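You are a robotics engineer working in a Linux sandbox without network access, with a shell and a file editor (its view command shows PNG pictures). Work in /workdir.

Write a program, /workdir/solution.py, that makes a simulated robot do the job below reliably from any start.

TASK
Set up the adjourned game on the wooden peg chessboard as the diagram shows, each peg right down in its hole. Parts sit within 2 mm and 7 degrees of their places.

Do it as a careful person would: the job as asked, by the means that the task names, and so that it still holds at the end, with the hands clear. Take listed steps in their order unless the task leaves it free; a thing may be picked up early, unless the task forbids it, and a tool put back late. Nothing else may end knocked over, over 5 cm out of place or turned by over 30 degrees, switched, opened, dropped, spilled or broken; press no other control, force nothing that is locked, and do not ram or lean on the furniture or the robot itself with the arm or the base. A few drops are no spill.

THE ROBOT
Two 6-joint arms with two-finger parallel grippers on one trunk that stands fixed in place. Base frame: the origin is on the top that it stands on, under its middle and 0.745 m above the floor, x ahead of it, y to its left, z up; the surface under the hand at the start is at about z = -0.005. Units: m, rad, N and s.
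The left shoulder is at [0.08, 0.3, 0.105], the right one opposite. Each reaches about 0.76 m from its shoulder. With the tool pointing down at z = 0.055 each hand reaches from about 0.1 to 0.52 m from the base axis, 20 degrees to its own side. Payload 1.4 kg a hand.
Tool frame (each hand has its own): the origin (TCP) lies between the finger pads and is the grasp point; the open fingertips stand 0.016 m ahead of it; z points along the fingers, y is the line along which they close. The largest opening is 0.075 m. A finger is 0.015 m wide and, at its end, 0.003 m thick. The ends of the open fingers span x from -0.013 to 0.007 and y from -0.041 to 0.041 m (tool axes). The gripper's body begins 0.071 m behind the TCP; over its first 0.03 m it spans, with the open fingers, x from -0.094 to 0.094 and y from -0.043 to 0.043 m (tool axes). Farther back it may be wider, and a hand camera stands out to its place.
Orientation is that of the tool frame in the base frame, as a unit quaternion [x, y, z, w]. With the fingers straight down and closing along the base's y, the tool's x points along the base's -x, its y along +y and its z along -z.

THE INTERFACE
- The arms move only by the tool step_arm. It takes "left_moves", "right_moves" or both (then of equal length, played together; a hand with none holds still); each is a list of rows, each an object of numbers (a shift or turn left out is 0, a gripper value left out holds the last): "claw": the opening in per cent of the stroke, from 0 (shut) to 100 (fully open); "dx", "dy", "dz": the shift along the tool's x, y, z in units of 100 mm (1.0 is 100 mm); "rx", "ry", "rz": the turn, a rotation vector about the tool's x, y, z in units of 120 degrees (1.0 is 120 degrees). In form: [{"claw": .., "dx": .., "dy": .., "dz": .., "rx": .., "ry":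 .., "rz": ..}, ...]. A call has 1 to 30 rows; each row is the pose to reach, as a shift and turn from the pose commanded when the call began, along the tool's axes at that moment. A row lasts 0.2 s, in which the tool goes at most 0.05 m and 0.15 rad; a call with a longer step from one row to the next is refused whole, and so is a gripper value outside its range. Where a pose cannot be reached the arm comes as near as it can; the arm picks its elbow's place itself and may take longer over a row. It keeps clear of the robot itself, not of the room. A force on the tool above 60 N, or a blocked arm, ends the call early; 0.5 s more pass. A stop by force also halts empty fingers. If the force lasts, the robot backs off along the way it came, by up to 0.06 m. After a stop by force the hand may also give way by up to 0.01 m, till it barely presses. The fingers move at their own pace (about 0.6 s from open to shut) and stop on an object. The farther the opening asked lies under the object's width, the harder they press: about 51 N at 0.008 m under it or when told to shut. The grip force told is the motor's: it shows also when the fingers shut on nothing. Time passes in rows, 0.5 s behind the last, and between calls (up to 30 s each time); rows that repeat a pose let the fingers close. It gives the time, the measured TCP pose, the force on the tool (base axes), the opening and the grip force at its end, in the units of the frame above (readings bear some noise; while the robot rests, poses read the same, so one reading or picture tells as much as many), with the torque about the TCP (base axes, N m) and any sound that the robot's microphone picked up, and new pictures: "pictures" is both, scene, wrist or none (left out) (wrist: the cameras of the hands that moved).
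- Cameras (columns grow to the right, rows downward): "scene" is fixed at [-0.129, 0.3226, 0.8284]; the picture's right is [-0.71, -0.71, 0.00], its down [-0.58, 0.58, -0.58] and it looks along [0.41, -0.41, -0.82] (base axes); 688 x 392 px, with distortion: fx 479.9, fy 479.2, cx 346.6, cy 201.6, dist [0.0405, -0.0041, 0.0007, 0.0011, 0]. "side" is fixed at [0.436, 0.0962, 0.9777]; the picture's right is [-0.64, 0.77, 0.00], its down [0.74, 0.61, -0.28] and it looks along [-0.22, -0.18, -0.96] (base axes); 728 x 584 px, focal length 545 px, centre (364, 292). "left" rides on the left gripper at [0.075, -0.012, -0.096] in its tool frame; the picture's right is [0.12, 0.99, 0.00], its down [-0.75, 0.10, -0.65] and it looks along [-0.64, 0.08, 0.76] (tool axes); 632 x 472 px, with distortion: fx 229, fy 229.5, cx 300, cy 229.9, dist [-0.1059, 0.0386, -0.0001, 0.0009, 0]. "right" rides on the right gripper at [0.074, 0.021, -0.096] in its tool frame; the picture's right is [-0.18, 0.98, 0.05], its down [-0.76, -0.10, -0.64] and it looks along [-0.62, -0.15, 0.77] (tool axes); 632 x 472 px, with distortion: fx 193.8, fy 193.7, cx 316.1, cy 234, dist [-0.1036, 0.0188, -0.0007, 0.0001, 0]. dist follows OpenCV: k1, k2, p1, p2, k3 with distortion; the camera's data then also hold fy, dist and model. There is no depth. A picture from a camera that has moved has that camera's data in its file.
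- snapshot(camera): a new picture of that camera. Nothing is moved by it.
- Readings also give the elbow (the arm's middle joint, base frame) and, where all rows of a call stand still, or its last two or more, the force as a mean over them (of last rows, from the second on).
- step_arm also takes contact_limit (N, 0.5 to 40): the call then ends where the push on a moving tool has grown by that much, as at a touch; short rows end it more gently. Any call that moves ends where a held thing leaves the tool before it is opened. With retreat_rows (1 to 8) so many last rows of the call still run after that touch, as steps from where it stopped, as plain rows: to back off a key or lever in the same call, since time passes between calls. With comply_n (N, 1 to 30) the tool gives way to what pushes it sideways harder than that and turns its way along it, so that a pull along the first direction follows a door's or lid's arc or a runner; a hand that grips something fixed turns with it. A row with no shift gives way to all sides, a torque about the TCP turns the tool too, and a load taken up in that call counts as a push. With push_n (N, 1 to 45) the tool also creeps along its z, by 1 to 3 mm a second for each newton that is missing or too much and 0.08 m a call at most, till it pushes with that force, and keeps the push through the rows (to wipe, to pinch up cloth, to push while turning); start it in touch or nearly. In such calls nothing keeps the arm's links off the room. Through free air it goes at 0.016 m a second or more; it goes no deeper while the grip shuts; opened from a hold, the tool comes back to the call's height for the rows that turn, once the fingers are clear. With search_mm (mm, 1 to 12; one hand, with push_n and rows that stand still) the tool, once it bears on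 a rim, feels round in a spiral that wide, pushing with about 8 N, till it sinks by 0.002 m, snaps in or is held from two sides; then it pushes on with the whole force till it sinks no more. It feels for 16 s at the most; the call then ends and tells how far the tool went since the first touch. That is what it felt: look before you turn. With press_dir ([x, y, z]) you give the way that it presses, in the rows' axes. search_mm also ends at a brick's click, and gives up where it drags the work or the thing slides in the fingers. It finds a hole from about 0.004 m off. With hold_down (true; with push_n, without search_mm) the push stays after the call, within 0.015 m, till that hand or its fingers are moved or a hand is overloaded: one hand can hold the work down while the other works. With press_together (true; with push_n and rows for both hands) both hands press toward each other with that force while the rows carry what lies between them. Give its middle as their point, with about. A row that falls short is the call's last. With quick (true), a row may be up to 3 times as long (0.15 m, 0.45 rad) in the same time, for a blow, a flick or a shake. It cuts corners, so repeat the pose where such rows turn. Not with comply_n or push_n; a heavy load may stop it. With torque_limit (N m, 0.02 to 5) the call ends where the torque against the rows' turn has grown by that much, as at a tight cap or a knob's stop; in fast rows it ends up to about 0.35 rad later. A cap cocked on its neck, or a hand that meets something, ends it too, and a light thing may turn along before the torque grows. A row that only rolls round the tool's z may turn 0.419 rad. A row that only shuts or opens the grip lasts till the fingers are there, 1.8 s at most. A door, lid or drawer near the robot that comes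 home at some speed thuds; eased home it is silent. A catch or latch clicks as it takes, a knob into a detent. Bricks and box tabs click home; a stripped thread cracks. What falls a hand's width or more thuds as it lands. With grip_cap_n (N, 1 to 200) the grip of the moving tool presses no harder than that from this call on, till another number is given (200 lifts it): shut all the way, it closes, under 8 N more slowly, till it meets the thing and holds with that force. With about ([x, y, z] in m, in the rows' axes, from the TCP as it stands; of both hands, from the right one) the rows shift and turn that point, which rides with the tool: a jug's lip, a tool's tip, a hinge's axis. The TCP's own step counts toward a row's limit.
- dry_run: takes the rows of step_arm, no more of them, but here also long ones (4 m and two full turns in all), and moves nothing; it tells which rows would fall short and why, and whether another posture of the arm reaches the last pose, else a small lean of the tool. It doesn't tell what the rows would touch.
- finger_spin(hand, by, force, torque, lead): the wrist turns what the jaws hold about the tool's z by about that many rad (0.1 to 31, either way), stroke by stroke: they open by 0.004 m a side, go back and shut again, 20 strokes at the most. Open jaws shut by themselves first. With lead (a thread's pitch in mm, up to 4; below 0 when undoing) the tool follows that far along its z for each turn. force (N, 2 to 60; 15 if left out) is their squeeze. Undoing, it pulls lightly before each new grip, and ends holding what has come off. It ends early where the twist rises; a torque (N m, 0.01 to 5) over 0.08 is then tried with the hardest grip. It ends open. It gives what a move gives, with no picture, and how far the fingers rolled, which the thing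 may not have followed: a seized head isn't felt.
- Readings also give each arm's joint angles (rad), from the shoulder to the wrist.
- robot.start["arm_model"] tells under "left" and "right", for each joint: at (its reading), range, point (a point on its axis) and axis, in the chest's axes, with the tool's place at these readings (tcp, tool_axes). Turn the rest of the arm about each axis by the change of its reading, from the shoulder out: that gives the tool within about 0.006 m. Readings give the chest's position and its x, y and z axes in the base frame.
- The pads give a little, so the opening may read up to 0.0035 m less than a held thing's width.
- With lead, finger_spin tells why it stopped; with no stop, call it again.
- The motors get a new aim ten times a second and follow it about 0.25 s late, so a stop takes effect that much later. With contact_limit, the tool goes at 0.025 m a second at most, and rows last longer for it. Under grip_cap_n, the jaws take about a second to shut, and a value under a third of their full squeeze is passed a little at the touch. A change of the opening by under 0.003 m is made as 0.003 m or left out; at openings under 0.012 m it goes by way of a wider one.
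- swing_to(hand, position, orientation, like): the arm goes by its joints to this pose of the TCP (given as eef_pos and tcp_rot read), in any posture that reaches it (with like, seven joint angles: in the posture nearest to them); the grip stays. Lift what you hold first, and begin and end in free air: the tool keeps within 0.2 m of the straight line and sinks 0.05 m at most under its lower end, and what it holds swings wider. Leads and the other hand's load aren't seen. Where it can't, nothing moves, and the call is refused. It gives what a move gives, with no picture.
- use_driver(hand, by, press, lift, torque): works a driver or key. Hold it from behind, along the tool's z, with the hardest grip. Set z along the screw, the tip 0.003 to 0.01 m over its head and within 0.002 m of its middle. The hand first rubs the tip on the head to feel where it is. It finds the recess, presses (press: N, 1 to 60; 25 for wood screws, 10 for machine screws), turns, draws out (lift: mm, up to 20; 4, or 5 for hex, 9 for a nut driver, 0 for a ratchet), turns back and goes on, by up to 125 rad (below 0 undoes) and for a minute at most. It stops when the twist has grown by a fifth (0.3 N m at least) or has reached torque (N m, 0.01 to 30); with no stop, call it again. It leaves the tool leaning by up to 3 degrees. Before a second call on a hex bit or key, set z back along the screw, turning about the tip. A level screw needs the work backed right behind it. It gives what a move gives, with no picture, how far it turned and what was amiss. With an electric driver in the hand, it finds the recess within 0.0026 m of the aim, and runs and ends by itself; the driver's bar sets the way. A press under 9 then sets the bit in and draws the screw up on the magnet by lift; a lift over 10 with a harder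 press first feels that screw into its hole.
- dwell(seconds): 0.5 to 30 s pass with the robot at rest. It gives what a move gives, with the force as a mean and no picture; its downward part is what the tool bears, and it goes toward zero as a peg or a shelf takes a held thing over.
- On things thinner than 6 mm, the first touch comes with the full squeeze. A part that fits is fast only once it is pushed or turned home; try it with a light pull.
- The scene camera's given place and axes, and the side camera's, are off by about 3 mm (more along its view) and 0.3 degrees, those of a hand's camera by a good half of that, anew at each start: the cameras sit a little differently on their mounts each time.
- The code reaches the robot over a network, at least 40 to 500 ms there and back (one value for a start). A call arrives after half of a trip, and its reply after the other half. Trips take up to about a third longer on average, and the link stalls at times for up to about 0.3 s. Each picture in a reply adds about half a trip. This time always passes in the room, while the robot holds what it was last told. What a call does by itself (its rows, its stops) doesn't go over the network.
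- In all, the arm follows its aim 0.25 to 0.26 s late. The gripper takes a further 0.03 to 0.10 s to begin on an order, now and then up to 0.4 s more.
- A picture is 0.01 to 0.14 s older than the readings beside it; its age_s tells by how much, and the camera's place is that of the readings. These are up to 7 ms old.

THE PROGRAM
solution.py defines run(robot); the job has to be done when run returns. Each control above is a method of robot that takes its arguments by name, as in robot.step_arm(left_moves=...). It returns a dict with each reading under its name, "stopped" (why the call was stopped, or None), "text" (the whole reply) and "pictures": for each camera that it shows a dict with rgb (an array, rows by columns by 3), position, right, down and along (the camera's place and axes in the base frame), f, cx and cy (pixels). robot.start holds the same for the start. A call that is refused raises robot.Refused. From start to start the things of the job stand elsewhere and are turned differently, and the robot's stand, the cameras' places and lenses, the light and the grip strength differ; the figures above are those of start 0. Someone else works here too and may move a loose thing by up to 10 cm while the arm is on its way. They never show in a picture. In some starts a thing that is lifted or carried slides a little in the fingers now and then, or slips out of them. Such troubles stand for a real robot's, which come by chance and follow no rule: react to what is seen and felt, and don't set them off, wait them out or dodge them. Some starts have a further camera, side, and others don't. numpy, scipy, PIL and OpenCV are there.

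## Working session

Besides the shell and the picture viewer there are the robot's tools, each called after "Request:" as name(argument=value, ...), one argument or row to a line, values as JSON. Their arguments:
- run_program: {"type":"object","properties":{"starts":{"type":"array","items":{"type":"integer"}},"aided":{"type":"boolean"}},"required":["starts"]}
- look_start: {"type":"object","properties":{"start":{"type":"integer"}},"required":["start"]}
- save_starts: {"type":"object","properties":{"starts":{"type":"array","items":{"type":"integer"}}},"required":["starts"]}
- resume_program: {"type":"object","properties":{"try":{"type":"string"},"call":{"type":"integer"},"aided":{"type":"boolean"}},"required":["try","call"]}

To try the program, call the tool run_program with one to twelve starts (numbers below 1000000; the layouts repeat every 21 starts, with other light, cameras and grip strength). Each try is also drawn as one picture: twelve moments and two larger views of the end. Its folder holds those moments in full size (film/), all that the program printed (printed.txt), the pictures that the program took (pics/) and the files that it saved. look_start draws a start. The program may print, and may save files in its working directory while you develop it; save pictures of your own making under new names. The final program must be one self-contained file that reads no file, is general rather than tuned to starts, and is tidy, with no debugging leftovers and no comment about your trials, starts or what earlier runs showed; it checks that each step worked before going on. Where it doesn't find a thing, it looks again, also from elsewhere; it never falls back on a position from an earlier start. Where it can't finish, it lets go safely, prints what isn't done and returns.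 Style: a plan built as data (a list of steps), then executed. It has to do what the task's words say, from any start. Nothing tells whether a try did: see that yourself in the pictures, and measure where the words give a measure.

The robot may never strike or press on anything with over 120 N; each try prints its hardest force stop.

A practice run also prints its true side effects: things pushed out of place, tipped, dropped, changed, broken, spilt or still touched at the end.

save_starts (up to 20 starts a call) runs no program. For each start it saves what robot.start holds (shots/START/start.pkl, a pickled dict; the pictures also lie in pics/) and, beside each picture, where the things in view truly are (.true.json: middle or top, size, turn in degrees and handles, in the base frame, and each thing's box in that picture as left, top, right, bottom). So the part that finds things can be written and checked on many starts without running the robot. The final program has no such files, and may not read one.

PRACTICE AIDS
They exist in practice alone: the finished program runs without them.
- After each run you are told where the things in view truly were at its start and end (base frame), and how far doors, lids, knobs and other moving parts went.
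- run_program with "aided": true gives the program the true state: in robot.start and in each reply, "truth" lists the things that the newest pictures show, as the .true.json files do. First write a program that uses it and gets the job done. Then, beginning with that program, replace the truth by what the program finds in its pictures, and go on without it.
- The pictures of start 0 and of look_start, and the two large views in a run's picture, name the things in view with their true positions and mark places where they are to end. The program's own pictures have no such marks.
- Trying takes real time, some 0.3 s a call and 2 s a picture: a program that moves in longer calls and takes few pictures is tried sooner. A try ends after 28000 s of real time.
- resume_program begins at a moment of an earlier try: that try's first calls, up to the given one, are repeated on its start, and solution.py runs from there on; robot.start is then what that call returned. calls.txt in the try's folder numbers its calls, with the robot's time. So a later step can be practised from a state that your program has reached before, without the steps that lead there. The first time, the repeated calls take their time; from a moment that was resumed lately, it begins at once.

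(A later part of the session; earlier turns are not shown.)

```bash
cd /workdir && wc -l src/*.py && ls runs | tail -20
```

```text
  151 src/10_geometry.py
  150 src/20_shapes.py
  205 src/30_view.py
   95 src/35_reading.py
   49 src/40_table.py
  271 src/45_pieces.py
  136 src/50_scene.py
  278 src/60_arm.py
   43 src/70_survey.py
  184 src/75_planning.py
  211 src/80_handling.py
  217 src/90_job.py
 1990 total
014_start8
015_start0
015_start10
015_start13
015_start14
015_start17
015_start18
015_start2
015_start3
015_start7
015_start9
016_start0
016_start11
016_start14
017_start0
017_start11
018_start0
018_start11
018_start14
018_start2
```

```bash
cd /workdir && cat src/60_arm.py src/90_job.py
```

```text
# ---------------------------------------------------------------- an arm

# Expected size of each calibration term: joint offsets, backlash, base pose, camera mount.
TERM_SPREAD = np.repeat([0.05, 0.003, 0.02, 0.005, 0.004, 0.003], [6, 6, 3, 3, 3, 3])
REST = np.array([0.0, -0.3, 1.75, 1.5, 0.0, 0.0])
FINGER_LEVELS = np.array([16, 12, 8, 3, -3, -10, -18, -27, -36, -45, -55]) * MM


def backlash(terms, lead):
    """How far the joints are from their readings when the command is ahead by lead."""
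    return terms[6:12] * np.tanh(lead / 0.003)


class Arm:
    """Moves one arm in the world frame and keeps its calibration up to date."""

    def __init__(self, robot, hand, scene):
        self.robot, self.hand, self.scene = robot, hand, scene
        self.stand = pose(position=ARM_BASE[hand])
        self.terms = np.zeros(len(TERM_SPREAD))
        self.sightings = []
        self.held = None        # a Piece whose frame is given in the tool's frame
        self.barred = []        # postures at which a try has failed
        self.random = np.random.default_rng(0)
        self.take_readings(robot.start)
        self.send_to(self.q)
        picture = self.call("snapshot", camera=hand)["pictures"][hand]
        self.lens = Lens(picture)
        self.given_mount = inv(self.stand @ forward(self.q)[0]) @ camera_pose(picture)

    # Where the arm is.

    def tool_at(self, q, lead=0.0, terms=None):
        terms = self.terms if terms is None else terms
        return self.stand @ nudge(terms[12:18]) @ forward(q + terms[:6] + backlash(terms, lead))[0]

    def joints_at(self, q):
        return apply(self.stand @ nudge(self.terms[12:18]), forward(q + self.terms[:6])[1])

    def solve(self, tool):
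        return inverse(inv(self.stand @ nudge(self.terms[12:18])) @ tool) - self.terms[:6]

    def solve_leaning(self, tool):
        """Like solve, but lets the fingers lean outward as far as the wrist needs."""
        across = np.cross(unit((origin(tool) - origin(self.stand)) * [1, 1, 0]), Z)
        leans = turn(across, np.arange(0, 50, 2) * DEG)[:, :3, :3]
        q = self.solve(pose(leans @ tool[:3, :3], origin(tool)))
        return q[np.argmax(np.minimum(joint_margin(q), 0.02))]

    @property
    def tool(self):
        return self.tool_at(self.q, self.aim - self.q)

    @property
    def mount(self):
        return self.given_mount @ nudge(self.terms[18:])

    def hand_spheres(self, opening, held):
        finger = finger_points(opening, FINGER_LEVELS, 0.004)
        groups = [(finger, np.zeros(len(finger))), (finger * [1, -1, 1], np.zeros(len(finger))),
                  (HAND_BODY[:, :3], HAND_BODY[:, 3]), (apply(self.mount, [-0.01 * Z]), [0.024])]
        if held is not None:
            groups.append(held.spheres())
        return tuple(np.concatenate(column) for column in zip(*groups))

    def gaps(self, q, opening, held, solids):
        """Least gap, up to 3 cm, from forearm, hand and load to the solids and the upper arm."""
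        q = np.reshape(q, (-1, 6))
        centres, radii = self.hand_spheres(opening, held)
        hand = apply(self.tool_at(q), centres)
        shoulder, elbow, wrist, _ = np.moveaxis(self.joints_at(q)[:, None], 2, 0)
        gap = (Rod(shoulder, elbow, 0.038).distance(hand) - radii).min(1, initial=0.03)
        points = np.concatenate([hand, *np.linspace(elbow, wrist, 6)], 1)
        radii = np.append(radii, np.full(6, 0.04))
        cells = np.append(np.floor(centres / 0.04) @ [1, 32, 1024], 0.5 + np.arange(6) // 2)
        for cell in np.unique(cells) if len(q) else ():
            group, radius = points[:, cells == cell], radii[cells == cell]
            middle = group.mean(1)
            bound = (length(group[0] - middle[0]) + radius).max()
            for solid in solids:
                near = solid.distance(middle) - bound < gap
                if near.any():
                    gap[near] = np.minimum(gap[near], (solid.distance(group[near]) - radius).min(1))
        return gap

    def rods(self, q):
        """The arm as an obstacle to the other one."""
        shoulder, elbow, pitch, wrist = self.joints_at(q)
        body, tips, camera = apply(self.tool_at(q), [(-0.044, 0, -0.07), (-0.015, 0, -0.01),
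                                                     origin(self.mount)])
        return [Rod(shoulder, elbow, 0.045), Rod(elbow, pitch, 0.045), Rod(pitch, wrist, 0.055),
                Rod(wrist, body, 0.065), Rod(body, tips, 0.035), Rod(body, camera, 0.03)]

    def free_picture(self, opening):
        """1 where the gripper leaves the picture free, else 0."""
        covered = np.zeros(self.lens.shape, np.uint8)
        parts = [finger_points(opening, np.linspace(*span, 4), 0.02) * [1, side, 1]
                 for span in zip(FINGER[:, 0], FINGER[1:, 0]) for side in (1, -1)]
        parts += [vec(*combinations([-0.094, 0.009], [-0.05, 0, 0.05], [-0.055, -0.09])),
                  vec(*combinations([-0.044, -0.014], [-0.032, 0.032], [-0.09, -0.16]))]
        for part in parts:
            fill_hull(covered, self.lens.pixels(apply(inv(self.mount), part)))
        covered[[0, -1], :] = covered[:, [0, -1]] = 1
        return 1 - cv2.dilate(covered, np.ones((3, 3), np.uint8))

    def misfit(self):
        """A function of the terms and a shift of the world that rates all board sightings."""
        q, lead, seen, known = (np.array(column) for column in zip(*self.sightings))
        under_tool = apply(inv(known), origin(self.tool_at(q))[:, None])[:, 0]
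        probe = shift(*np.clip(under_tool[:, :2], -0.08, 0.08).T)
        seen, known = seen @ probe, known @ probe
        spread = 0.004 * length(origin(seen))[:, None]

        def errors(terms, world_shift=np.eye(4)):
            error = inv(world_shift @ known) @ self.tool_at(q, lead, terms) @ self.given_mount \
                @ nudge(terms[18:]) @ seen
            error = np.hstack([origin(error) / spread, rotation_vector(error) / 0.003])
            return np.append(error / (1 + length(error)[:, None] ** 2 / 25) ** 0.35,
                             terms / TERM_SPREAD)

        return errors

    def look(self):
        """Takes a picture; where the board shows, it updates the calibration or the board's pose."""
        view = View(self, self.call("snapshot", camera=self.hand)["pictures"][self.hand])
        known, trusted = self.scene.board, self.scene.anchored and len(self.sightings) >= 4
        board = sight_board(view, known, trusted)
        if board is None:
            return view
        view.board_in_camera = inv(view.pose) @ board
        slack = 0.004 + 0.01 * view.range_to(board)
        if known is None or trusted and board_shift(known, levelled_board(board)) > slack:
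            self.scene.move_board(levelled_board(board))
        self.sightings.append((view.q, view.lead, view.board_in_camera, self.scene.board))
        if self.scene.anchored:
            self.terms = least_squares(self.misfit(), self.terms, x_scale=TERM_SPREAD, max_nfev=8).x
        else:
            self.scene.anchor()
        view.refresh()
        return view

    # Motion.

    def call(self, control, **arguments):
        try:
            return getattr(self.robot, control)(**arguments)
        except self.robot.Refused as refusal:
            raise Failed(f"{control} was refused: {refusal}") from refusal

    def take_readings(self, reply):
        rotation = Rotation.from_quat(reply[f"{self.hand}_tcp_rot"]).as_matrix()
        self.q = inverse(inv(self.stand) @ pose(rotation, reply[f"{self.hand}_eef_pos"]))
        self.opening = reply[f"{self.hand}_grip_width"]
        self.motor_angles = reply[f"{self.hand}_joint angles"]

    def send_to(self, q):
        """Commands a nearby posture outright, so that rows have a known pose to start from."""
        q = np.clip(q, JOINT_MIN, JOINT_MAX)
        tool = self.stand @ forward(q)[0]
        self.finish(q, self.call("swing_to", hand=self.hand, position=origin(tool).tolist(),
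                                 orientation=Rotation.from_matrix(tool[:3, :3]).as_quat().tolist(),
                                 like=list(self.motor_angles)))

    def finish(self, aim, reply):
        self.take_readings(reply)
        self.aim = self.q if reply["stopped"] else aim
        if reply["stopped"]:
            raise Failed(reply["stopped"])

    def rows(self, postures, opening=None):
        steps = inv(forward(self.aim)[0]) @ forward(postures)[0]
        values = np.hstack([origin(steps) / 0.1, rotation_vector(steps) / (120 * DEG)])
        rows = [dict(zip(("dx", "dy", "dz", "rx", "ry", "rz"), row)) for row in values.tolist()]
        if opening is not None:
            rows[0]["claw"] = float(100 * opening / STROKE)
        return {f"{self.hand}_moves": rows}

    def play(self, postures, opening=None, **options):
        """Goes through the postures, one row each."""
        postures = np.clip(postures, JOINT_MIN, JOINT_MAX)
        for batch in np.array_split(postures, -(-len(postures) // 30)):
            self.finish(batch[-1], self.call("step_arm", **self.rows(batch, opening), **options))

    def set_opening(self, opening, **options):
        self.play([self.aim] * 2, opening, **options)

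    def between(self, *postures):
        """Rows along straight lines in joint space."""
        rows = []
        for start, end in zip(postures, postures[1:]):
            tools = forward(np.linspace(start, end, 9))[0]
            steps = inv(tools[:-1]) @ tools[1:]
            count = max(8 * length(origin(steps)).max() / 0.025, abs(end - start).max() / 0.12,
                        8 * length(rotation_vector(steps)).max() / 0.13)
            rows.extend(np.linspace(start, end, int(count) + 2)[1:])
        return np.array(rows)

    def line(self, target, step=0.008):
        """Moves the tool straight to a pose, each joint sent ahead by what friction holds back."""
        start = self.tool
        move = inv(start) @ target
        move = np.append(rotation_vector(move), origin(move))
        count = 1 + int(max(length(move[:3]) / 0.08, length(move[3:]) / step))
        path = np.array([self.solve_leaning(start @ nudge(move * (k + 1) / count)) for k in range(count)])
        way, lead = path[-1] - self.solve(start), (self.aim - self.q) / DEAD_BAND
        ahead = np.sign(way) * np.clip(np.sign(way) * lead, 0.8, 1.6)
        lead = DEAD_BAND * np.where(abs(way) > 0.0007, ahead, np.clip(lead, -0.5, 0.5))
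        self.play(self.between(self.aim, *(path + lead - backlash(self.terms, lead))))

    def settle(self, target, tolerance, back=Z):
        """Closes in on a pose from the side back, anew until the tool is in line with it.

        tolerance holds along the tool's x and y, and for stopping short.
        """
        aim = target
        for attempt in range(6):
            for distance in [0.012] * (attempt > 0) + [0.006, 0]:
                self.line(pose(position=distance * back) @ aim)
            miss = origin(self.tool) - origin(target)
            short = miss @ back
            miss -= short * back
            share = length(np.append(miss @ target[:3, :2], max(short, 0)) / tolerance)
            if share < 1 + attempt / 4:
                return
            aim = pose(position=-0.35 * miss - np.clip(short, 0, 0.002) * back) @ aim
        if length(miss) > 0.004 or short > 0.004:
            raise Failed(f"the {self.hand} hand is held off its way")

    def raised(self, tool):
        """The pose straight above from which the hand and its load pass over everything."""
        centres, radii = self.hand_spheres(self.opening, self.held)
        return shift(z=max(0, SAFE_HEIGHT + 0.02 - (apply(tool, centres)[:, 2] - radii).min())) @ tool

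    def rise(self):
        self.line(self.raised(self.tool), 0.012)

    def go_above(self, tool, opening=None):
        """Goes over a pose and makes sure that the controller will let the hand down to it."""
        self.barred.append(self.solve(tool))
        self.travel(self.solve_leaning(self.raised(tool)), opening)
        way = np.linspace(self.aim, self.solve(shift(z=-0.008) @ tool), 5)[1:]
        if "fall short" in self.call("dry_run", **self.rows(way))["text"]:
            raise OutOfReach(f"the {self.hand} hand would come too near the robot")
        self.barred.pop()

    def travel(self, goal, opening=None):
        """Goes to a posture through free air, by a detour where the straight way is blocked."""
        start = self.aim
        ends = [tip for tip in origin(self.tool_at(np.array([start, goal]))) if tip[2] < 0.17]

        def gaps(postures):
            return self.scene.clearance(self, postures, max(self.opening, opening or 0), self.held,
                                        SAFE_HEIGHT - 0.01, known_free=ends)

        needed = min(0.012, gaps([start, goal]).min() - 0.002)
        blend = self.random.uniform(0, 1, (400, 6))
        detours = start + blend * (goal - start) + self.random.normal(0, 0.3, blend.shape)
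        detours = np.vstack([np.clip(detours, JOINT_MIN + 0.03, JOINT_MAX - 0.03), REST])
        detours = detours[np.argsort(length(detours - start) + length(detours - goal))]

        def routes():
            yield []
            free = detours[gaps(detours) > 0.025]
            yield from ([detour] for detour in free[:40])
            yield from ([a, REST, b] for a, b in zip(free[:20], free[::-1]))

        for route in routes():
            rows = self.between(start, *route, goal)
            if gaps(rows).min() >= needed:
                self.play(rows, opening)
                self.send_to(goal)
                if (abs(self.aim - self.q) > 3 * DEAD_BAND + 0.02).any():
                    self.send_to(self.q)
                    raise Failed(f"the {self.hand} arm did not get where it was sent")
                return
        raise OutOfReach(f"no free way for the {self.hand} arm")


# ---------------------------------------------------------------- the job

SURE, LIKELY = 0.35, 0.26       # scores of a piece that needs no closer look, and that passes one


class Job:
    def __init__(self, robot):
        self.scene = Scene()
        self.arms = self.scene.arms = [Arm(robot, hand, self.scene) for hand in HANDS]
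        self.views = []
        self.position = {}

    def park(self, but=None):
        for arm in sorted(self.arms, key=lambda arm: abs(arm.tool[1, 3])):
            if arm is not but and abs(arm.aim - REST).max() > 0.01:
                arm.travel(REST)

    def survey(self, points, distance, count, normal=Z, arms=None, enough=0.0):
        """Takes pictures of the points from several sides."""
        views = []
        for arm, q in choose_views(arms or self.arms, points, normal, distance, count, enough):
            try:
                self.park(but=arm)
                arm.travel(q, STROKE)
                views.append(arm.look())
            except Failed as reason:
                print(f"Leaving out a viewpoint: {reason}")
        return views

    def find_board(self):
        """Finds the board, calibrates both arms on it and reads which side is White's."""
        scene = self.scene
        for count in (2, 4, 8):
            if scene.board is None:
                self.views += self.survey(grid(np.arange(0.2, 0.46, 0.04), np.arange(-0.45, 0.4, 0.04)), 0.3, count)
        if scene.board is None:
            raise Failed("the board was not found")
        for arm, _ in itertools.product(self.arms, range(3)):
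            if len(arm.sightings) < 5:
                self.views += self.survey(scene.board_points(), 0.2, 7 - len(arm.sightings), arms=[arm])
        match = label_match([(view, view.pose @ view.board_in_camera) for view in self.views
                             if view.board_in_camera is not None])
        if abs(match) < 0.1:
            raise Failed("the board's labels could not be read")
        scene.anchored = True
        half_turn = turn(Z, np.pi * (match < 0))
        scene.board = scene.board @ half_turn
        for view in self.views:
            view.refresh()
            if view.board_in_camera is not None:
                view.board_in_camera = view.board_in_camera @ half_turn

    def read_card(self):
        """Finds the card behind the board and reads the position from its diagram."""
        scene, sightings, views = self.scene, [], list(self.views)
        foot, yaw = combinations(np.arange(0.42, 0.65, 0.02), np.arange(-20, 21, 5) * DEG)
        planes = leaning_plane(foot, scene.board[1, 3], yaw)
        for attempt in range(5):
            found = [(view, find_checker(view, planes, CARD_SQUARE)) for view in views]
            sightings += [(view, card) for view, card in found
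                          if card is not None and abs(card[2, 1] - np.sin(CARD_LEAN)) < 0.08]
            if sightings:
                places = np.array([origin(card) for _, card in sightings])
                apart = length(places[:, None] - places)
                central = apart.sum(1).argmin()
                scene.card = sightings[central][1]
                agreeing = list(itertools.compress(sightings, apart[central] < 0.02))
                self.position = read_diagram(agreeing) if attempt else None
                if self.position:
                    return
                card, span = scene.card, np.linspace(-4, 4, 7) * CARD_SQUARE
            else:
                card = leaning_plane(0.5, scene.board[1, 3]) @ shift(y=0.16)
                span = np.linspace(-0.3, 0.3, 9)
            views = self.survey(apply(card, grid(span, span)), 0.22, 3 + attempt, card[:3, 2])
        raise Failed("the diagram could not be read")

    def work_area(self, step, spot=None, radius=np.inf, border=0.0):
        """A grid over the part of the table where pieces may be, within radius of the spot."""
        middle = np.zeros(2) if spot is None else spot[:2]
        low = np.maximum(middle - radius, (0.03, self.scene.board[1, 3] - 0.41))
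        high = np.minimum(middle + radius, (0.6, self.scene.board[1, 3] + 0.39 + border))
        return grid(*(np.arange(*ends, step) for ends in zip(low, high)))

    def missing(self):
        known = Counter((piece.colour, piece.kind) for piece in self.scene.pieces)
        return list((Counter(self.position.values()) - known).elements())

    def recheck(self, pieces, views, decide):
        """Fits known pieces to new views; returns those in doubt or, to decide, forgets the gone ones."""
        scene, doubtful = self.scene, []
        for piece in pieces:
            near = best_views(views, scene, piece.at(PEG + 0.003), 6)
            if scene.on_board(piece):
                near = [view.tied_to(scene.board) for view in near]
            seen = fit_piece(piece, near, scene, SEATED if piece.upright else LOOSE)
            note("check", piece, seen)
            score = seen.score * scene.footing(seen)
            unchanged = length(seen.at(0) - piece.at(0)) < (0.0025 if scene.on_board(piece) else 0.004)
            if not decide and not (len(near) >= 2 and score > SURE and unchanged):
                doubtful.append(piece)
            elif score < LIKELY:
                scene.pieces.remove(piece)
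            else:
                piece.frame, piece.score = seen.frame, seen.score
        return doubtful

    def seek(self, area, views, decide):
        """Adds the missing pieces that show in the area; returns those in doubt."""
        sought, doubtful = self.missing(), []
        found = assign(find_candidates(views, self.scene, area, sought), sought) if sought else []
        note("found", found)
        for piece, lead in found:
            sure = piece.score > LIKELY and lead > 0.04 if decide else piece.score > SURE and lead > 0.12
            (self.scene.pieces if sure else doubtful).append(piece)
        return doubtful

    def take_stock(self, spot=None):
        """Finds where all pieces are now, looking round the spot first and everywhere if need be."""
        scene = self.scene
        for radius in [0.16] * (spot is not None) + [np.inf] * 2:
            points = self.work_area(0.03, spot, radius)
            points = points[apply(inv(scene.card), points)[..., 2] > -0.07]
            views, self.views = self.views, []
            views += self.survey(points, 0.25, 18, enough=0.02) if np.isinf(radius) else self.survey(points, 0.2, 6)
            for view in views:
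                view.refresh()
            if np.isinf(radius):
                scene.trays = find_trays(views, self.work_area(0.0015, border=0.12),
                                         [Box(scene.board, BOARD_SIZE), *POLE, *ARM_STANDS])
            area = self.work_area(0.003, spot, radius)
            known = [piece for piece in scene.pieces if length((points - piece.middle)[:, :2]).min() < 0.03]
            known = self.recheck(known, views, False)
            doubtful = known + self.seek(area, views, False)
            if doubtful:
                close = [piece.middle + grid([-0.015, 0.015], [-0.015, 0.015]) for piece in doubtful]
                views += self.survey(close, 0.15, min(2 + len(doubtful), 8))
                self.recheck(known, views, True)
                self.seek(area, views, True)
            if not self.missing():
                return

    def piece_for(self, square):
        """The loose piece that goes to this square; like pieces share out their squares by distance."""
        scene, wanted = self.scene, self.position[square]
        squares = [other for other in self.open_squares() if self.position[other] == wanted]
        done = [scene.seated(other) for other in self.position if other not in self.open_squares()]
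        pieces = [piece for piece in scene.pieces if (piece.colour, piece.kind) == wanted and piece not in done]
        ways = [length(piece.middle - origin(scene.hole(other))) ** 2 for other in squares for piece in pieces]
        pairs = zip(*linear_sum_assignment(np.reshape(ways, (len(squares), len(pieces)))))
        return next((pieces[column] for row, column in pairs if squares[row] == square), None)

    def open_squares(self):
        return [square for square, wanted in self.position.items()
                if str(self.scene.seated(square)) != " ".join(wanted)]

    def clear_hands(self):
        """Gets both hands into free air and empty; returns where a piece was set aside, if one was."""
        for arm in self.arms:
            arm.send_to(arm.q)
            if arm.opening < 0.002:
                arm.held = None
            arm.rise()
        for arm, _ in itertools.product(self.arms, range(3)):
            if arm.held:
                try:
                    self.park(but=arm)
                    set_aside(arm)
                    return origin(arm.tool)
                except OutOfReach as reason:
                    print(f"Seeking another place: {reason}")
        if any(arm.held for arm in self.arms):
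            raise Failed("a piece could not be set aside")
        return None

    def fill(self, square):
        """Brings the right piece to a square, looking again and trying anew where a move fails."""
        failures = 0
        for _ in range(8):
            piece = self.piece_for(square)
            move = piece and failures < 3 and plan_move(self.scene, piece, square)
            if not move:
                return
            note("move", move, square)
            try:
                self.park(but=move.arm)
                for action in actions(move):
                    action(move)
            except Failed as reason:
                print(f"Trying anew: {reason}")
                if isinstance(reason, OutOfReach) and not move.arm.held:
                    continue
                failures += 1
                move.arm.barred.append(move.arm.solve(move.pick.tool))
                spot = origin(move.arm.tool)
                aside = self.clear_hands()
                self.take_stock(None if failures == 2 else spot if aside is None else aside)


def run(robot):
    job = Job(robot)
    job.park()
    for step in (job.find_board, job.read_card, job.take_stock):
        step()
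    for _ in range(2):
        def order(square):
            piece = job.piece_for(square)
            return not (piece and piece.upright), HEIGHT[job.position[square][1]], job.position[square][0]
        for square in sorted(job.open_squares(), key=order):
            job.fill(square)
        job.take_stock(origin(job.scene.board))
        print("open", job.open_squares())
        if not job.open_squares():
            break
    job.park()
```

```bash
cd /workdir && cat src/75_planning.py src/80_handling.py
```

```text
# ---------------------------------------------------------------- planning a move

# Heights (mm) at which a piece is taken: by the body, and by the head where it is to swing.
GRIP_HEIGHTS = {"pawn": (28, 32), "rook": (37, 40), "knight": (33, 37), "bishop": (35, 41),
                "queen": (41, 51), "king": (43, 53)}
# Points (x, z in mm) of the pads that may meet it, each with a cost for being near their edge.
PAD_POINTS = [(-1, 7, 0), (-1, 10, 0.7), (2, 11, 2), (-4, 11, 2), (2.5, 12.5, 6), (-4, 12.5, 6)]
GRIP_WIDTH = 0.014
SWING_COST, STOPOVER_COST = 3, 10


@dataclass
class Grip:
    """How the fingers hold a piece. A slant below zero has the peg toward the hand's camera."""
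    height: float
    slant: float
    pad: np.ndarray
    cost: float = 0.0
    swings: bool = False

    @property
    def tool(self):
        """The tool's pose in the piece's frame."""
        return shift(z=self.height) @ DOWN @ turn(Y, self.slant) @ pose(position=-self.pad)


def grips_for(kind):
    body, head = GRIP_HEIGHTS[kind]
    return [Grip(height * MM, slant * DEG, vec(x, 0, z) * MM, cost + (height == head and slant > -40),
                 height == head and slant <= -40 and z > 8)
            for height in (body, head) for x, z, cost in PAD_POINTS for slant in range(-120, 101, 10)]


def pose_costs(arm, piece, tools, width):
    """The cost of having the hand at each pose, and the opening that it has best there."""
    q = arm.solve(tools)
    margin = np.minimum(joint_margin(q), joint_margin(arm.solve(shift(z=0.025) @ tools)) + 0.02)
    costs, openings = np.full(len(tools), np.inf), np.zeros(len(tools))
    usable = np.flatnonzero((margin > 0.04) & (tools[:, 2, 2] < -0.7) & (abs(tools[:, 2, 1]) < 0.45))
    reach = length(origin(tools) - origin(arm.stand))
    base = (np.maximum(0.15 - margin, 0) / 0.08) ** 2 + (np.maximum(reach - 0.35, 0) / 0.12) ** 2 \
        + ((tools[:, 2, 0] + 0.15) / 0.35) ** 2 + (tools[:, 2, 1] / 0.2) ** 2
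    base[usable] += ((0.03 - arm.gaps(q[usable], width + 0.01, None, KEEP_CLEAR)) / 0.009) ** 2
    for posture in arm.barred:
        base += 12 * np.exp(-(length(q - posture) / 0.35) ** 2
                            - (length(origin(tools) - origin(arm.tool_at(posture))) / 0.03) ** 2)
    known_free = [other.middle for other in arm.scene.pieces]

    def gaps(poses, opening):
        return arm.scene.clearance(arm, arm.solve(poses), opening, ignore=piece,
                                   known_free=known_free, alone=True)

    for play in (0.007, 0.004, 0.002, 0.001):
        opening = width + 2 * play
        gap = gaps(shift(z=0.006) @ tools[usable], opening)
        tight = gap < 0.0055
        gap[tight] -= gaps(tools[usable[tight]], opening) < -0.001
        cost = base[usable] + ((0.007 - np.minimum(gap, play)) / 0.002) ** 2
        better = (gap > -0.001) & (cost < costs[usable])
        costs[usable[better]], openings[usable[better]] = cost[better], opening
        usable = usable[gap < play * 0.6]
    return costs, openings


@dataclass
class Stance:
    """A pose of the hand at which a piece is taken or let go, and the piece's frame there."""
    cost: float
    tool: np.ndarray
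    opening: float
    frame: np.ndarray


def best_stances(arm, piece, frames, holds, width=GRIP_WIDTH, extra=0.0):
    """For each hold (the tool in the piece's frame), the best stance among the piece's frames."""
    tools = frames @ np.array(holds)[:, None]
    costs, openings = (column.reshape(len(holds), -1)
                       for column in pose_costs(arm, piece, tools.reshape(-1, 4, 4), width))
    costs += extra
    return [Stance(costs[best], tools[best], openings[best], frames[best[1]])
            for best in enumerate(costs.argmin(1))]


def pick_stances(arm, piece, holds):
    if piece.kind != "knight":
        frames = frame_along(piece.axis, origin(piece.frame)) @ turn(Z, np.arange(0, 360, 6) * DEG)
        return best_stances(arm, piece, frames, holds)
    turns = np.array([0, -8, 8, 180, 172, 188])
    cheeks, edges = (best_stances(arm, piece, piece.frame @ turn(Z, (turns + quarter) * DEG), holds,
                                  width, cost + (turns % 180 > 0))
                     for quarter, width, cost in ((0, 0.011, 0), (90, 0.019, 4)))
    return [min(pair, key=lambda stance: stance.cost) for pair in zip(cheeks, edges)]


def put_stances(arm, piece, places, holds, width=GRIP_WIDTH):
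    frames = np.reshape(places, (-1, 1, 4, 4)) @ turn(Z, np.arange(0, 360, 10) * DEG)
    return best_stances(arm, piece, frames.reshape(-1, 4, 4), holds, width)


def uncrowded(points, solids, room):
    """Which of the points have this much room, and a cost for each that has little more."""
    gap = np.min([solid.distance(points) for solid in solids] + [np.ones(len(points))], 0)
    return gap > room, 6 * np.maximum(1.5 - gap[gap > room] / room, 0)


def free_spots(scene, pieces):
    """Points of the table where a piece can lie, and how crowded each is."""
    points = grid(np.arange(0.13, 0.45, 0.02), scene.board[1, 3] + np.arange(-0.34, 0.3, 0.02), 0.0085)
    points = points.reshape(-1, 3)
    free, crowding = uncrowded(points, pieces + scene.blocks() + scene.surroundings([]), 0.04)
    return points[free], crowding


def stopovers(scene, piece, giver, taker):
    """Free places where one arm can leave a piece and the next can take it up well."""
    head, pad = GRIP_HEIGHTS[piece.kind][1] * MM, vec(-1, 0, 10) * MM
    others = [other for other in scene.pieces if other is not piece]
    if piece.upright:
        places = scene.hole(combinations(range(8), range(8)))
        free, costs = uncrowded(origin(places) + 0.03 * Z, others + [piece], 0.022)
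        places, slants = places[free], (-20, -20)
    else:
        spots, crowding = free_spots(scene, others)
        places = pose(position=spots)[:, None] @ turn(Z, np.arange(0, 360, 30) * DEG) \
            @ turn(X, 94 * DEG) @ shift(z=-0.03)
        places, costs, slants = places.reshape(-1, 4, 4), np.repeat(crowding, 12), (90, -90)
    for arm, slant in zip((giver, taker), slants):
        tools = places[:, None] @ turn(Z, np.arange(0, 360, 30) * DEG) @ Grip(head, slant * DEG, pad).tool
        costs += pose_costs(arm, piece, tools.reshape(-1, 4, 4), GRIP_WIDTH)[0].reshape(-1, 12).min(1)
    return places[[k for k in np.argsort(costs)[:3] if np.isfinite(costs[k])]]


@dataclass
class Move:
    """One arm takes a piece, perhaps has it swung to another slant, and puts it at one of places."""
    cost: float
    arm: Arm
    piece: Piece
    grip: Grip
    pick: Stance
    swing_to: float | None
    places: np.ndarray
    put: Stance | None = None

    def __post_init__(self):
        self.board = self.arm.scene.board
        self.into_hole = self.places[0, 2, 2] > 0.9


def moves_to(arm, piece, grips, picks, places, extra=0.0):
    """Every way for an arm to bring the piece to one of the places."""
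    usable = [(grip, pick) for grip, pick in zip(grips, picks) if np.isfinite(pick.cost)]
    if not usable or not len(places):
        return []
    puts = put_stances(arm, piece, places, [grip.tool for grip, _ in usable])
    moves = [Move(extra + grip.cost + pick.cost + put.cost, arm, piece, grip, pick, None, places)
             for (grip, pick), put in zip(usable, puts)]
    grip, pick = min(usable, key=lambda pair: (not pair[0].swings, pair[0].cost + pair[1].cost))
    if grip.swings:
        slants = np.array([-25, -15, -5]) * DEG
        puts = put_stances(arm, piece, places, [replace(grip, slant=slant).tool for slant in slants])
        moves += [Move(extra + grip.cost + pick.cost + SWING_COST + put.cost, arm, piece, grip, pick,
                       slant, places) for slant, put in zip(slants, puts)]
    return moves


def plan_move(scene, piece, square):
    """The best move that brings a piece to its square, or to a stopover on the way; else None."""
    grips, hole = grips_for(piece.kind), scene.hole(square)[None]
    picks = {arm: pick_stances(arm, piece, [grip.tool for grip in grips]) for arm in scene.arms}
    centres, radii = replace(piece, frame=hole[0]).spheres()
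    taken = any((other.distance(centres) < radii).any() for other in scene.pieces if other is not piece)
    if taken and not scene.on_board(piece):
        return None
    moves = [move for arm in scene.arms if not taken for move in moves_to(arm, piece, grips, picks[arm], hole)]
    hanging = Grip(GRIP_HEIGHTS[piece.kind][1] * MM, -20 * DEG, 0.01 * Z).tool
    for giver, taker in itertools.product(scene.arms, repeat=2):
        extra = STOPOVER_COST + put_stances(taker, piece, hole, [hanging])[0].cost
        if all(extra + min(pick.cost for pick in picks[giver]) < move.cost for move in moves):
            moves += moves_to(giver, piece, grips, picks[giver], stopovers(scene, piece, giver, taker),
                              extra)
    return min((move for move in moves if np.isfinite(move.cost)), key=lambda move: move.cost, default=None)


# ---------------------------------------------------------------- handling a piece

SWING_GRIP, FIRM_GRIP = 9, 35       # N
EMPTY = 0.006                       # fingers closer than this hold no piece properly
SEEN = 0.2                          # the least score of a piece that counts as seen


def look_at(arm, piece):
    """The piece as a new picture shows it, moved only along the surface under it."""
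    view = arm.look()
    return fit_piece(piece, [view], arm.scene, LEVEL, about=pose(position=piece.middle), slack=1e-4)


def pick_up(move):
    """Looks at the piece from just above, closes the fingers on it and lifts it."""
    arm, piece, tool, planned = move.arm, move.piece, move.pick.tool, move.piece.frame
    back = unit(Z - tool[2, 1] * tool[:3, 1])
    top = max(piece.at(HEIGHT[piece.kind])[2], piece.at(move.grip.height)[2] + 0.014)
    entry = pose(position=back * (top - tool[2, 3] + FINGER_TIP + 0.004))
    arm.go_above(tool, move.pick.opening)
    arm.line(shift(z=0.015) @ entry @ tool, 0.012)
    seen = look_at(arm, piece)
    note("pick", piece, seen)
    tool = seen.frame @ inv(planned) @ tool
    if seen.score < max(SEEN, 0.45 * piece.score) or length(origin(tool - move.pick.tool)) > 0.008:
        raise Failed(f"the {piece} does not show where it was")
    play = (move.pick.opening - GRIP_WIDTH) / 2
    arm.settle(entry @ tool, (0.0012, max(0.0005, play / 4), 0.004), back)
    arm.settle(tool, (0.0018, max(0.0015, play / 3), 0.002), back)
    miss = origin(inv(arm.tool) @ tool)
    if max(length(miss[:2]), miss[2]) > 0.0045:
        raise Failed(f"the fingers stopped {length(miss) / MM:.0f} mm off the {piece}")
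    arm.set_opening(0, grip_cap_n=FIRM_GRIP if move.swing_to is None else SWING_GRIP)
    note("grip", miss / MM, round(arm.opening / MM, 1))
    if arm.opening < EMPTY:
        arm.set_opening(move.pick.opening)
        raise Failed(f"the fingers missed the {piece}")
    arm.scene.pieces.remove(piece)
    arm.held = seen.moved(shift(miss[0], 0, miss[2]) @ inv(tool))
    arm.line(shift(z=0.02) @ arm.tool)
    arm.rise()


def measure_held(move, turns=(0,)):
    """Looks how the piece sits in the fingers; it may have slid, or turned by about one of turns."""
    arm = move.arm
    view, pivot = arm.look(), pose(position=arm.held.at(move.grip.height))

    def best_fit(angles, slides, spread):
        frames = [view.tool @ shift(z=slide) @ pivot @ turn(Y, angle) for angle in angles for slide in slides]
        fits = [fit_piece(arm.held.moved(frame @ inv(pivot)), [view], arm.scene, spread,
                          about=pose(view.tool[:3, :3], origin(frame)), slack=1e-4) for frame in frames]
        return max(fits, key=lambda piece: piece.score)

    seen = best_fit(turns, [0], PINCHED)
    if seen.score < 0.4:
        slid = best_fit(turns[0] + vec(-25, -12, 0, 12, 25) * DEG, [-0.004, 0.004, 0.009], SLIDING)
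        seen = slid if slid.score > seen.score + 0.1 else seen
    note("held", arm.held.moved(view.tool), seen, view)
    if seen.score > SEEN:
        arm.held = seen.moved(inv(view.tool))
    return view


def slant_of(held):
    return np.arctan2(held.axis[0], -held.axis[2])


def swing(move):
    """Turns the piece peg down in the fingers by pushing its foot with the other hand."""
    holder = move.arm
    pusher = next(arm for arm in holder.scene.arms if arm is not holder)
    side = np.sign(holder.stand[1, 3])
    facing = turn(Y, -135 * DEG) @ turn(X, -90 * DEG * side) @ shift(-FINGER_FRONT, 0, -0.004)

    def beside_foot(angle, gap):
        held = holder.held
        pivot = held.at(move.grip.height)
        lever = held.at(0.004 + move.grip.height / 4) + gap * np.cross(held.axis, Y) - pivot
        return holder.tool @ pose(position=pivot + apply(turn(Y, angle), lever)) @ facing

    holder.travel(holder.solve(shift(0.25, 0, 0.19) @ turn(Z, -17 * DEG * side) @ DOWN
                               @ turn(Y, -10 * DEG) @ turn(X, 48 * DEG * side)))
    measure_held(move)
    pusher.travel(pusher.solve(beside_foot(0, 0.024) @ shift(z=-0.06)), 0)
    for attempt in range(3):
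        angle, lag = slant_of(holder.held) - move.swing_to, np.zeros(3)
        if angle > -12 * DEG:
            break
        try:
            pusher.line(beside_foot(0, 0.024) @ shift(z=-0.035))
            pusher.line(beside_foot(0, 0.024))
            for share in (0.1, 0.4, 0.7, 1, 1):
                target = beside_foot(share * (angle - attempt * 8 * DEG), 0.009)
                pusher.line(pose(position=lag) @ target, 0.003)
                lag = np.clip(lag + 0.7 * origin(target - pusher.tool), -0.02, 0.02)
            note("pushed", lag / MM, origin(target - pusher.tool) / MM)
            pusher.line(beside_foot(angle, 0.028))
        finally:
            pusher.line(pusher.tool @ shift(z=-0.06))
        measure_held(move, angle * vec(1, 1.15, 0.85, 0.7, 0.5, 0.25, 0))
    holder.set_opening(0, grip_cap_n=FIRM_GRIP)
    pusher.travel(REST)


def carry(move):
    """Brings the piece over the best of the move's places, following the board if that has moved."""
    arm, scene, unseen = move.arm, move.arm.scene, move.into_hole
    for _ in range(5):
        board = scene.board
        places = board @ inv(move.board) @ move.places
        move.put = put_stances(arm, None, places, [inv(arm.held.frame)], arm.opening + 0.002)[0]
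        if not np.isfinite(move.put.cost):
            break
        try:
            arm.go_above(move.put.tool)
        except OutOfReach:
            continue
        slant = slant_of(arm.held)
        if move.into_hole and measure_held(move).board_in_camera is None and unseen:
            unseen = False
            for _, q in choose_views([arm], scene.board_points(), Z, 0.2, 1):
                arm.travel(q)
                arm.look()
        elif scene.board is board and abs(slant_of(arm.held) - slant) < 8 * DEG:
            return
    raise Failed(f"the {arm.held} cannot be put down as it is held")


def insert(move):
    """Lines the peg up with its hole, lowers it and presses it home."""
    arm, scene, tool, board = move.arm, move.arm.scene, move.put.tool, move.arm.scene.board
    stops = []
    for _ in range(6):
        arm.line(shift(z=0.028) @ tool, 0.012)
        view = measure_held(move)
        here = scene.board if view.board_in_camera is None else view.pose @ view.board_in_camera
        if board_shift(board, here) > 0.008:
            raise Failed("the board has moved")
        place = here @ inv(board) @ move.put.frame
        roll = inv(place) @ move.put.tool @ arm.held.frame
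        tool = place @ turn(Z, heading(roll[:3, 0])) @ inv(arm.held.frame)
        arm.settle(shift(z=PEG + 0.004) @ tool, (0.0008, 0.0008, np.inf))
        arm.line(shift(z=-0.002) @ tool, 0.004)
        note("down", origin(arm.tool - tool) / MM, view.board_in_camera is not None)
        proud = arm.tool[2, 3] - tool[2, 3]
        if proud < 0.003 or proud < 0.0065 and any(abs(proud - stop) < 0.001 for stop in stops):
            break
        stops.append(proud)
        if proud > PEG:     # the peg met the board early: it is farther from the camera than it looked
            sight = arm.held.moved(arm.tool).at(PEG) - origin(arm.tool @ arm.mount)
            arm.held = arm.held.moved(inv(arm.tool) @ pose(position=sight * (PEG - proud) / sight[2]) @ arm.tool)
    else:
        raise Failed(f"the peg of the {arm.held} did not find its hole")
    arm.line(shift(z=-0.008) @ tool, 0.004)
    note("press", origin(arm.tool - tool) / MM)
    if arm.tool[2, 3] < tool[2, 3] - 0.006:
        raise Failed(f"the {arm.held} met no bottom")
    move.put.frame = scene.board @ inv(here) @ tool @ arm.held.frame


def lay(move):
    """Lowers the piece onto the table."""
    move.arm.line(shift(z=0.015) @ move.put.tool, 0.012)
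    move.arm.line(shift(z=-0.002) @ move.put.tool, 0.004)


def release(arm, opening):
    arm.line(arm.tool)      # takes the push off
    arm.held = None
    arm.set_opening(opening)
    arm.line(shift(z=0.02) @ arm.tool)
    arm.rise()


def let_go(move):
    """Opens the fingers, draws back and looks whether the piece has stayed."""
    piece = replace(move.piece, frame=move.put.frame)
    move.arm.scene.pieces.append(piece)
    release(move.arm, move.put.opening)
    seen = look_at(move.arm, piece)
    note("put", piece, seen)
    if seen.score < SEEN or length(seen.middle - piece.middle) > (0.004 if move.into_hole else 0.01):
        raise Failed(f"the {piece} does not show where it was put")
    if not move.into_hole:
        piece.frame = seen.frame


def set_aside(arm):
    """Lowers the held piece onto a free part of the table, however it hangs, and lets go."""
    askew = (slant_of(arm.held) + np.pi / 4) % (np.pi / 2) - np.pi / 4
    attitude = DOWN @ turn(Y, np.clip(askew, -25 * DEG, 20 * DEG))
    centres, radii = arm.hand_spheres(arm.opening, arm.held)
    spots, crowding = free_spots(arm.scene, arm.scene.pieces)
    tools = shift(*spots[:, :2].T, (radii - apply(attitude, centres)[:, 2]).max())[:, None] \
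        @ turn(Z, np.arange(0, 360, 30) * DEG) @ attitude
    tools = tools.reshape(-1, 4, 4)
    costs = pose_costs(arm, None, tools, GRIP_WIDTH)[0] + np.repeat(crowding, 12)
    if not np.isfinite(costs).any():
        raise OutOfReach(f"there is no free place for the {arm.held}")
    arm.go_above(tools[costs.argmin()])
    arm.line(tools[costs.argmin()])
    release(arm, arm.opening + 0.016)


def actions(move):
    """The steps of a move, each a function of the move."""
    turning = [] if move.swing_to is None else [swing]
    return [pick_up, *turning, carry, insert if move.into_hole else lay, let_go]
```

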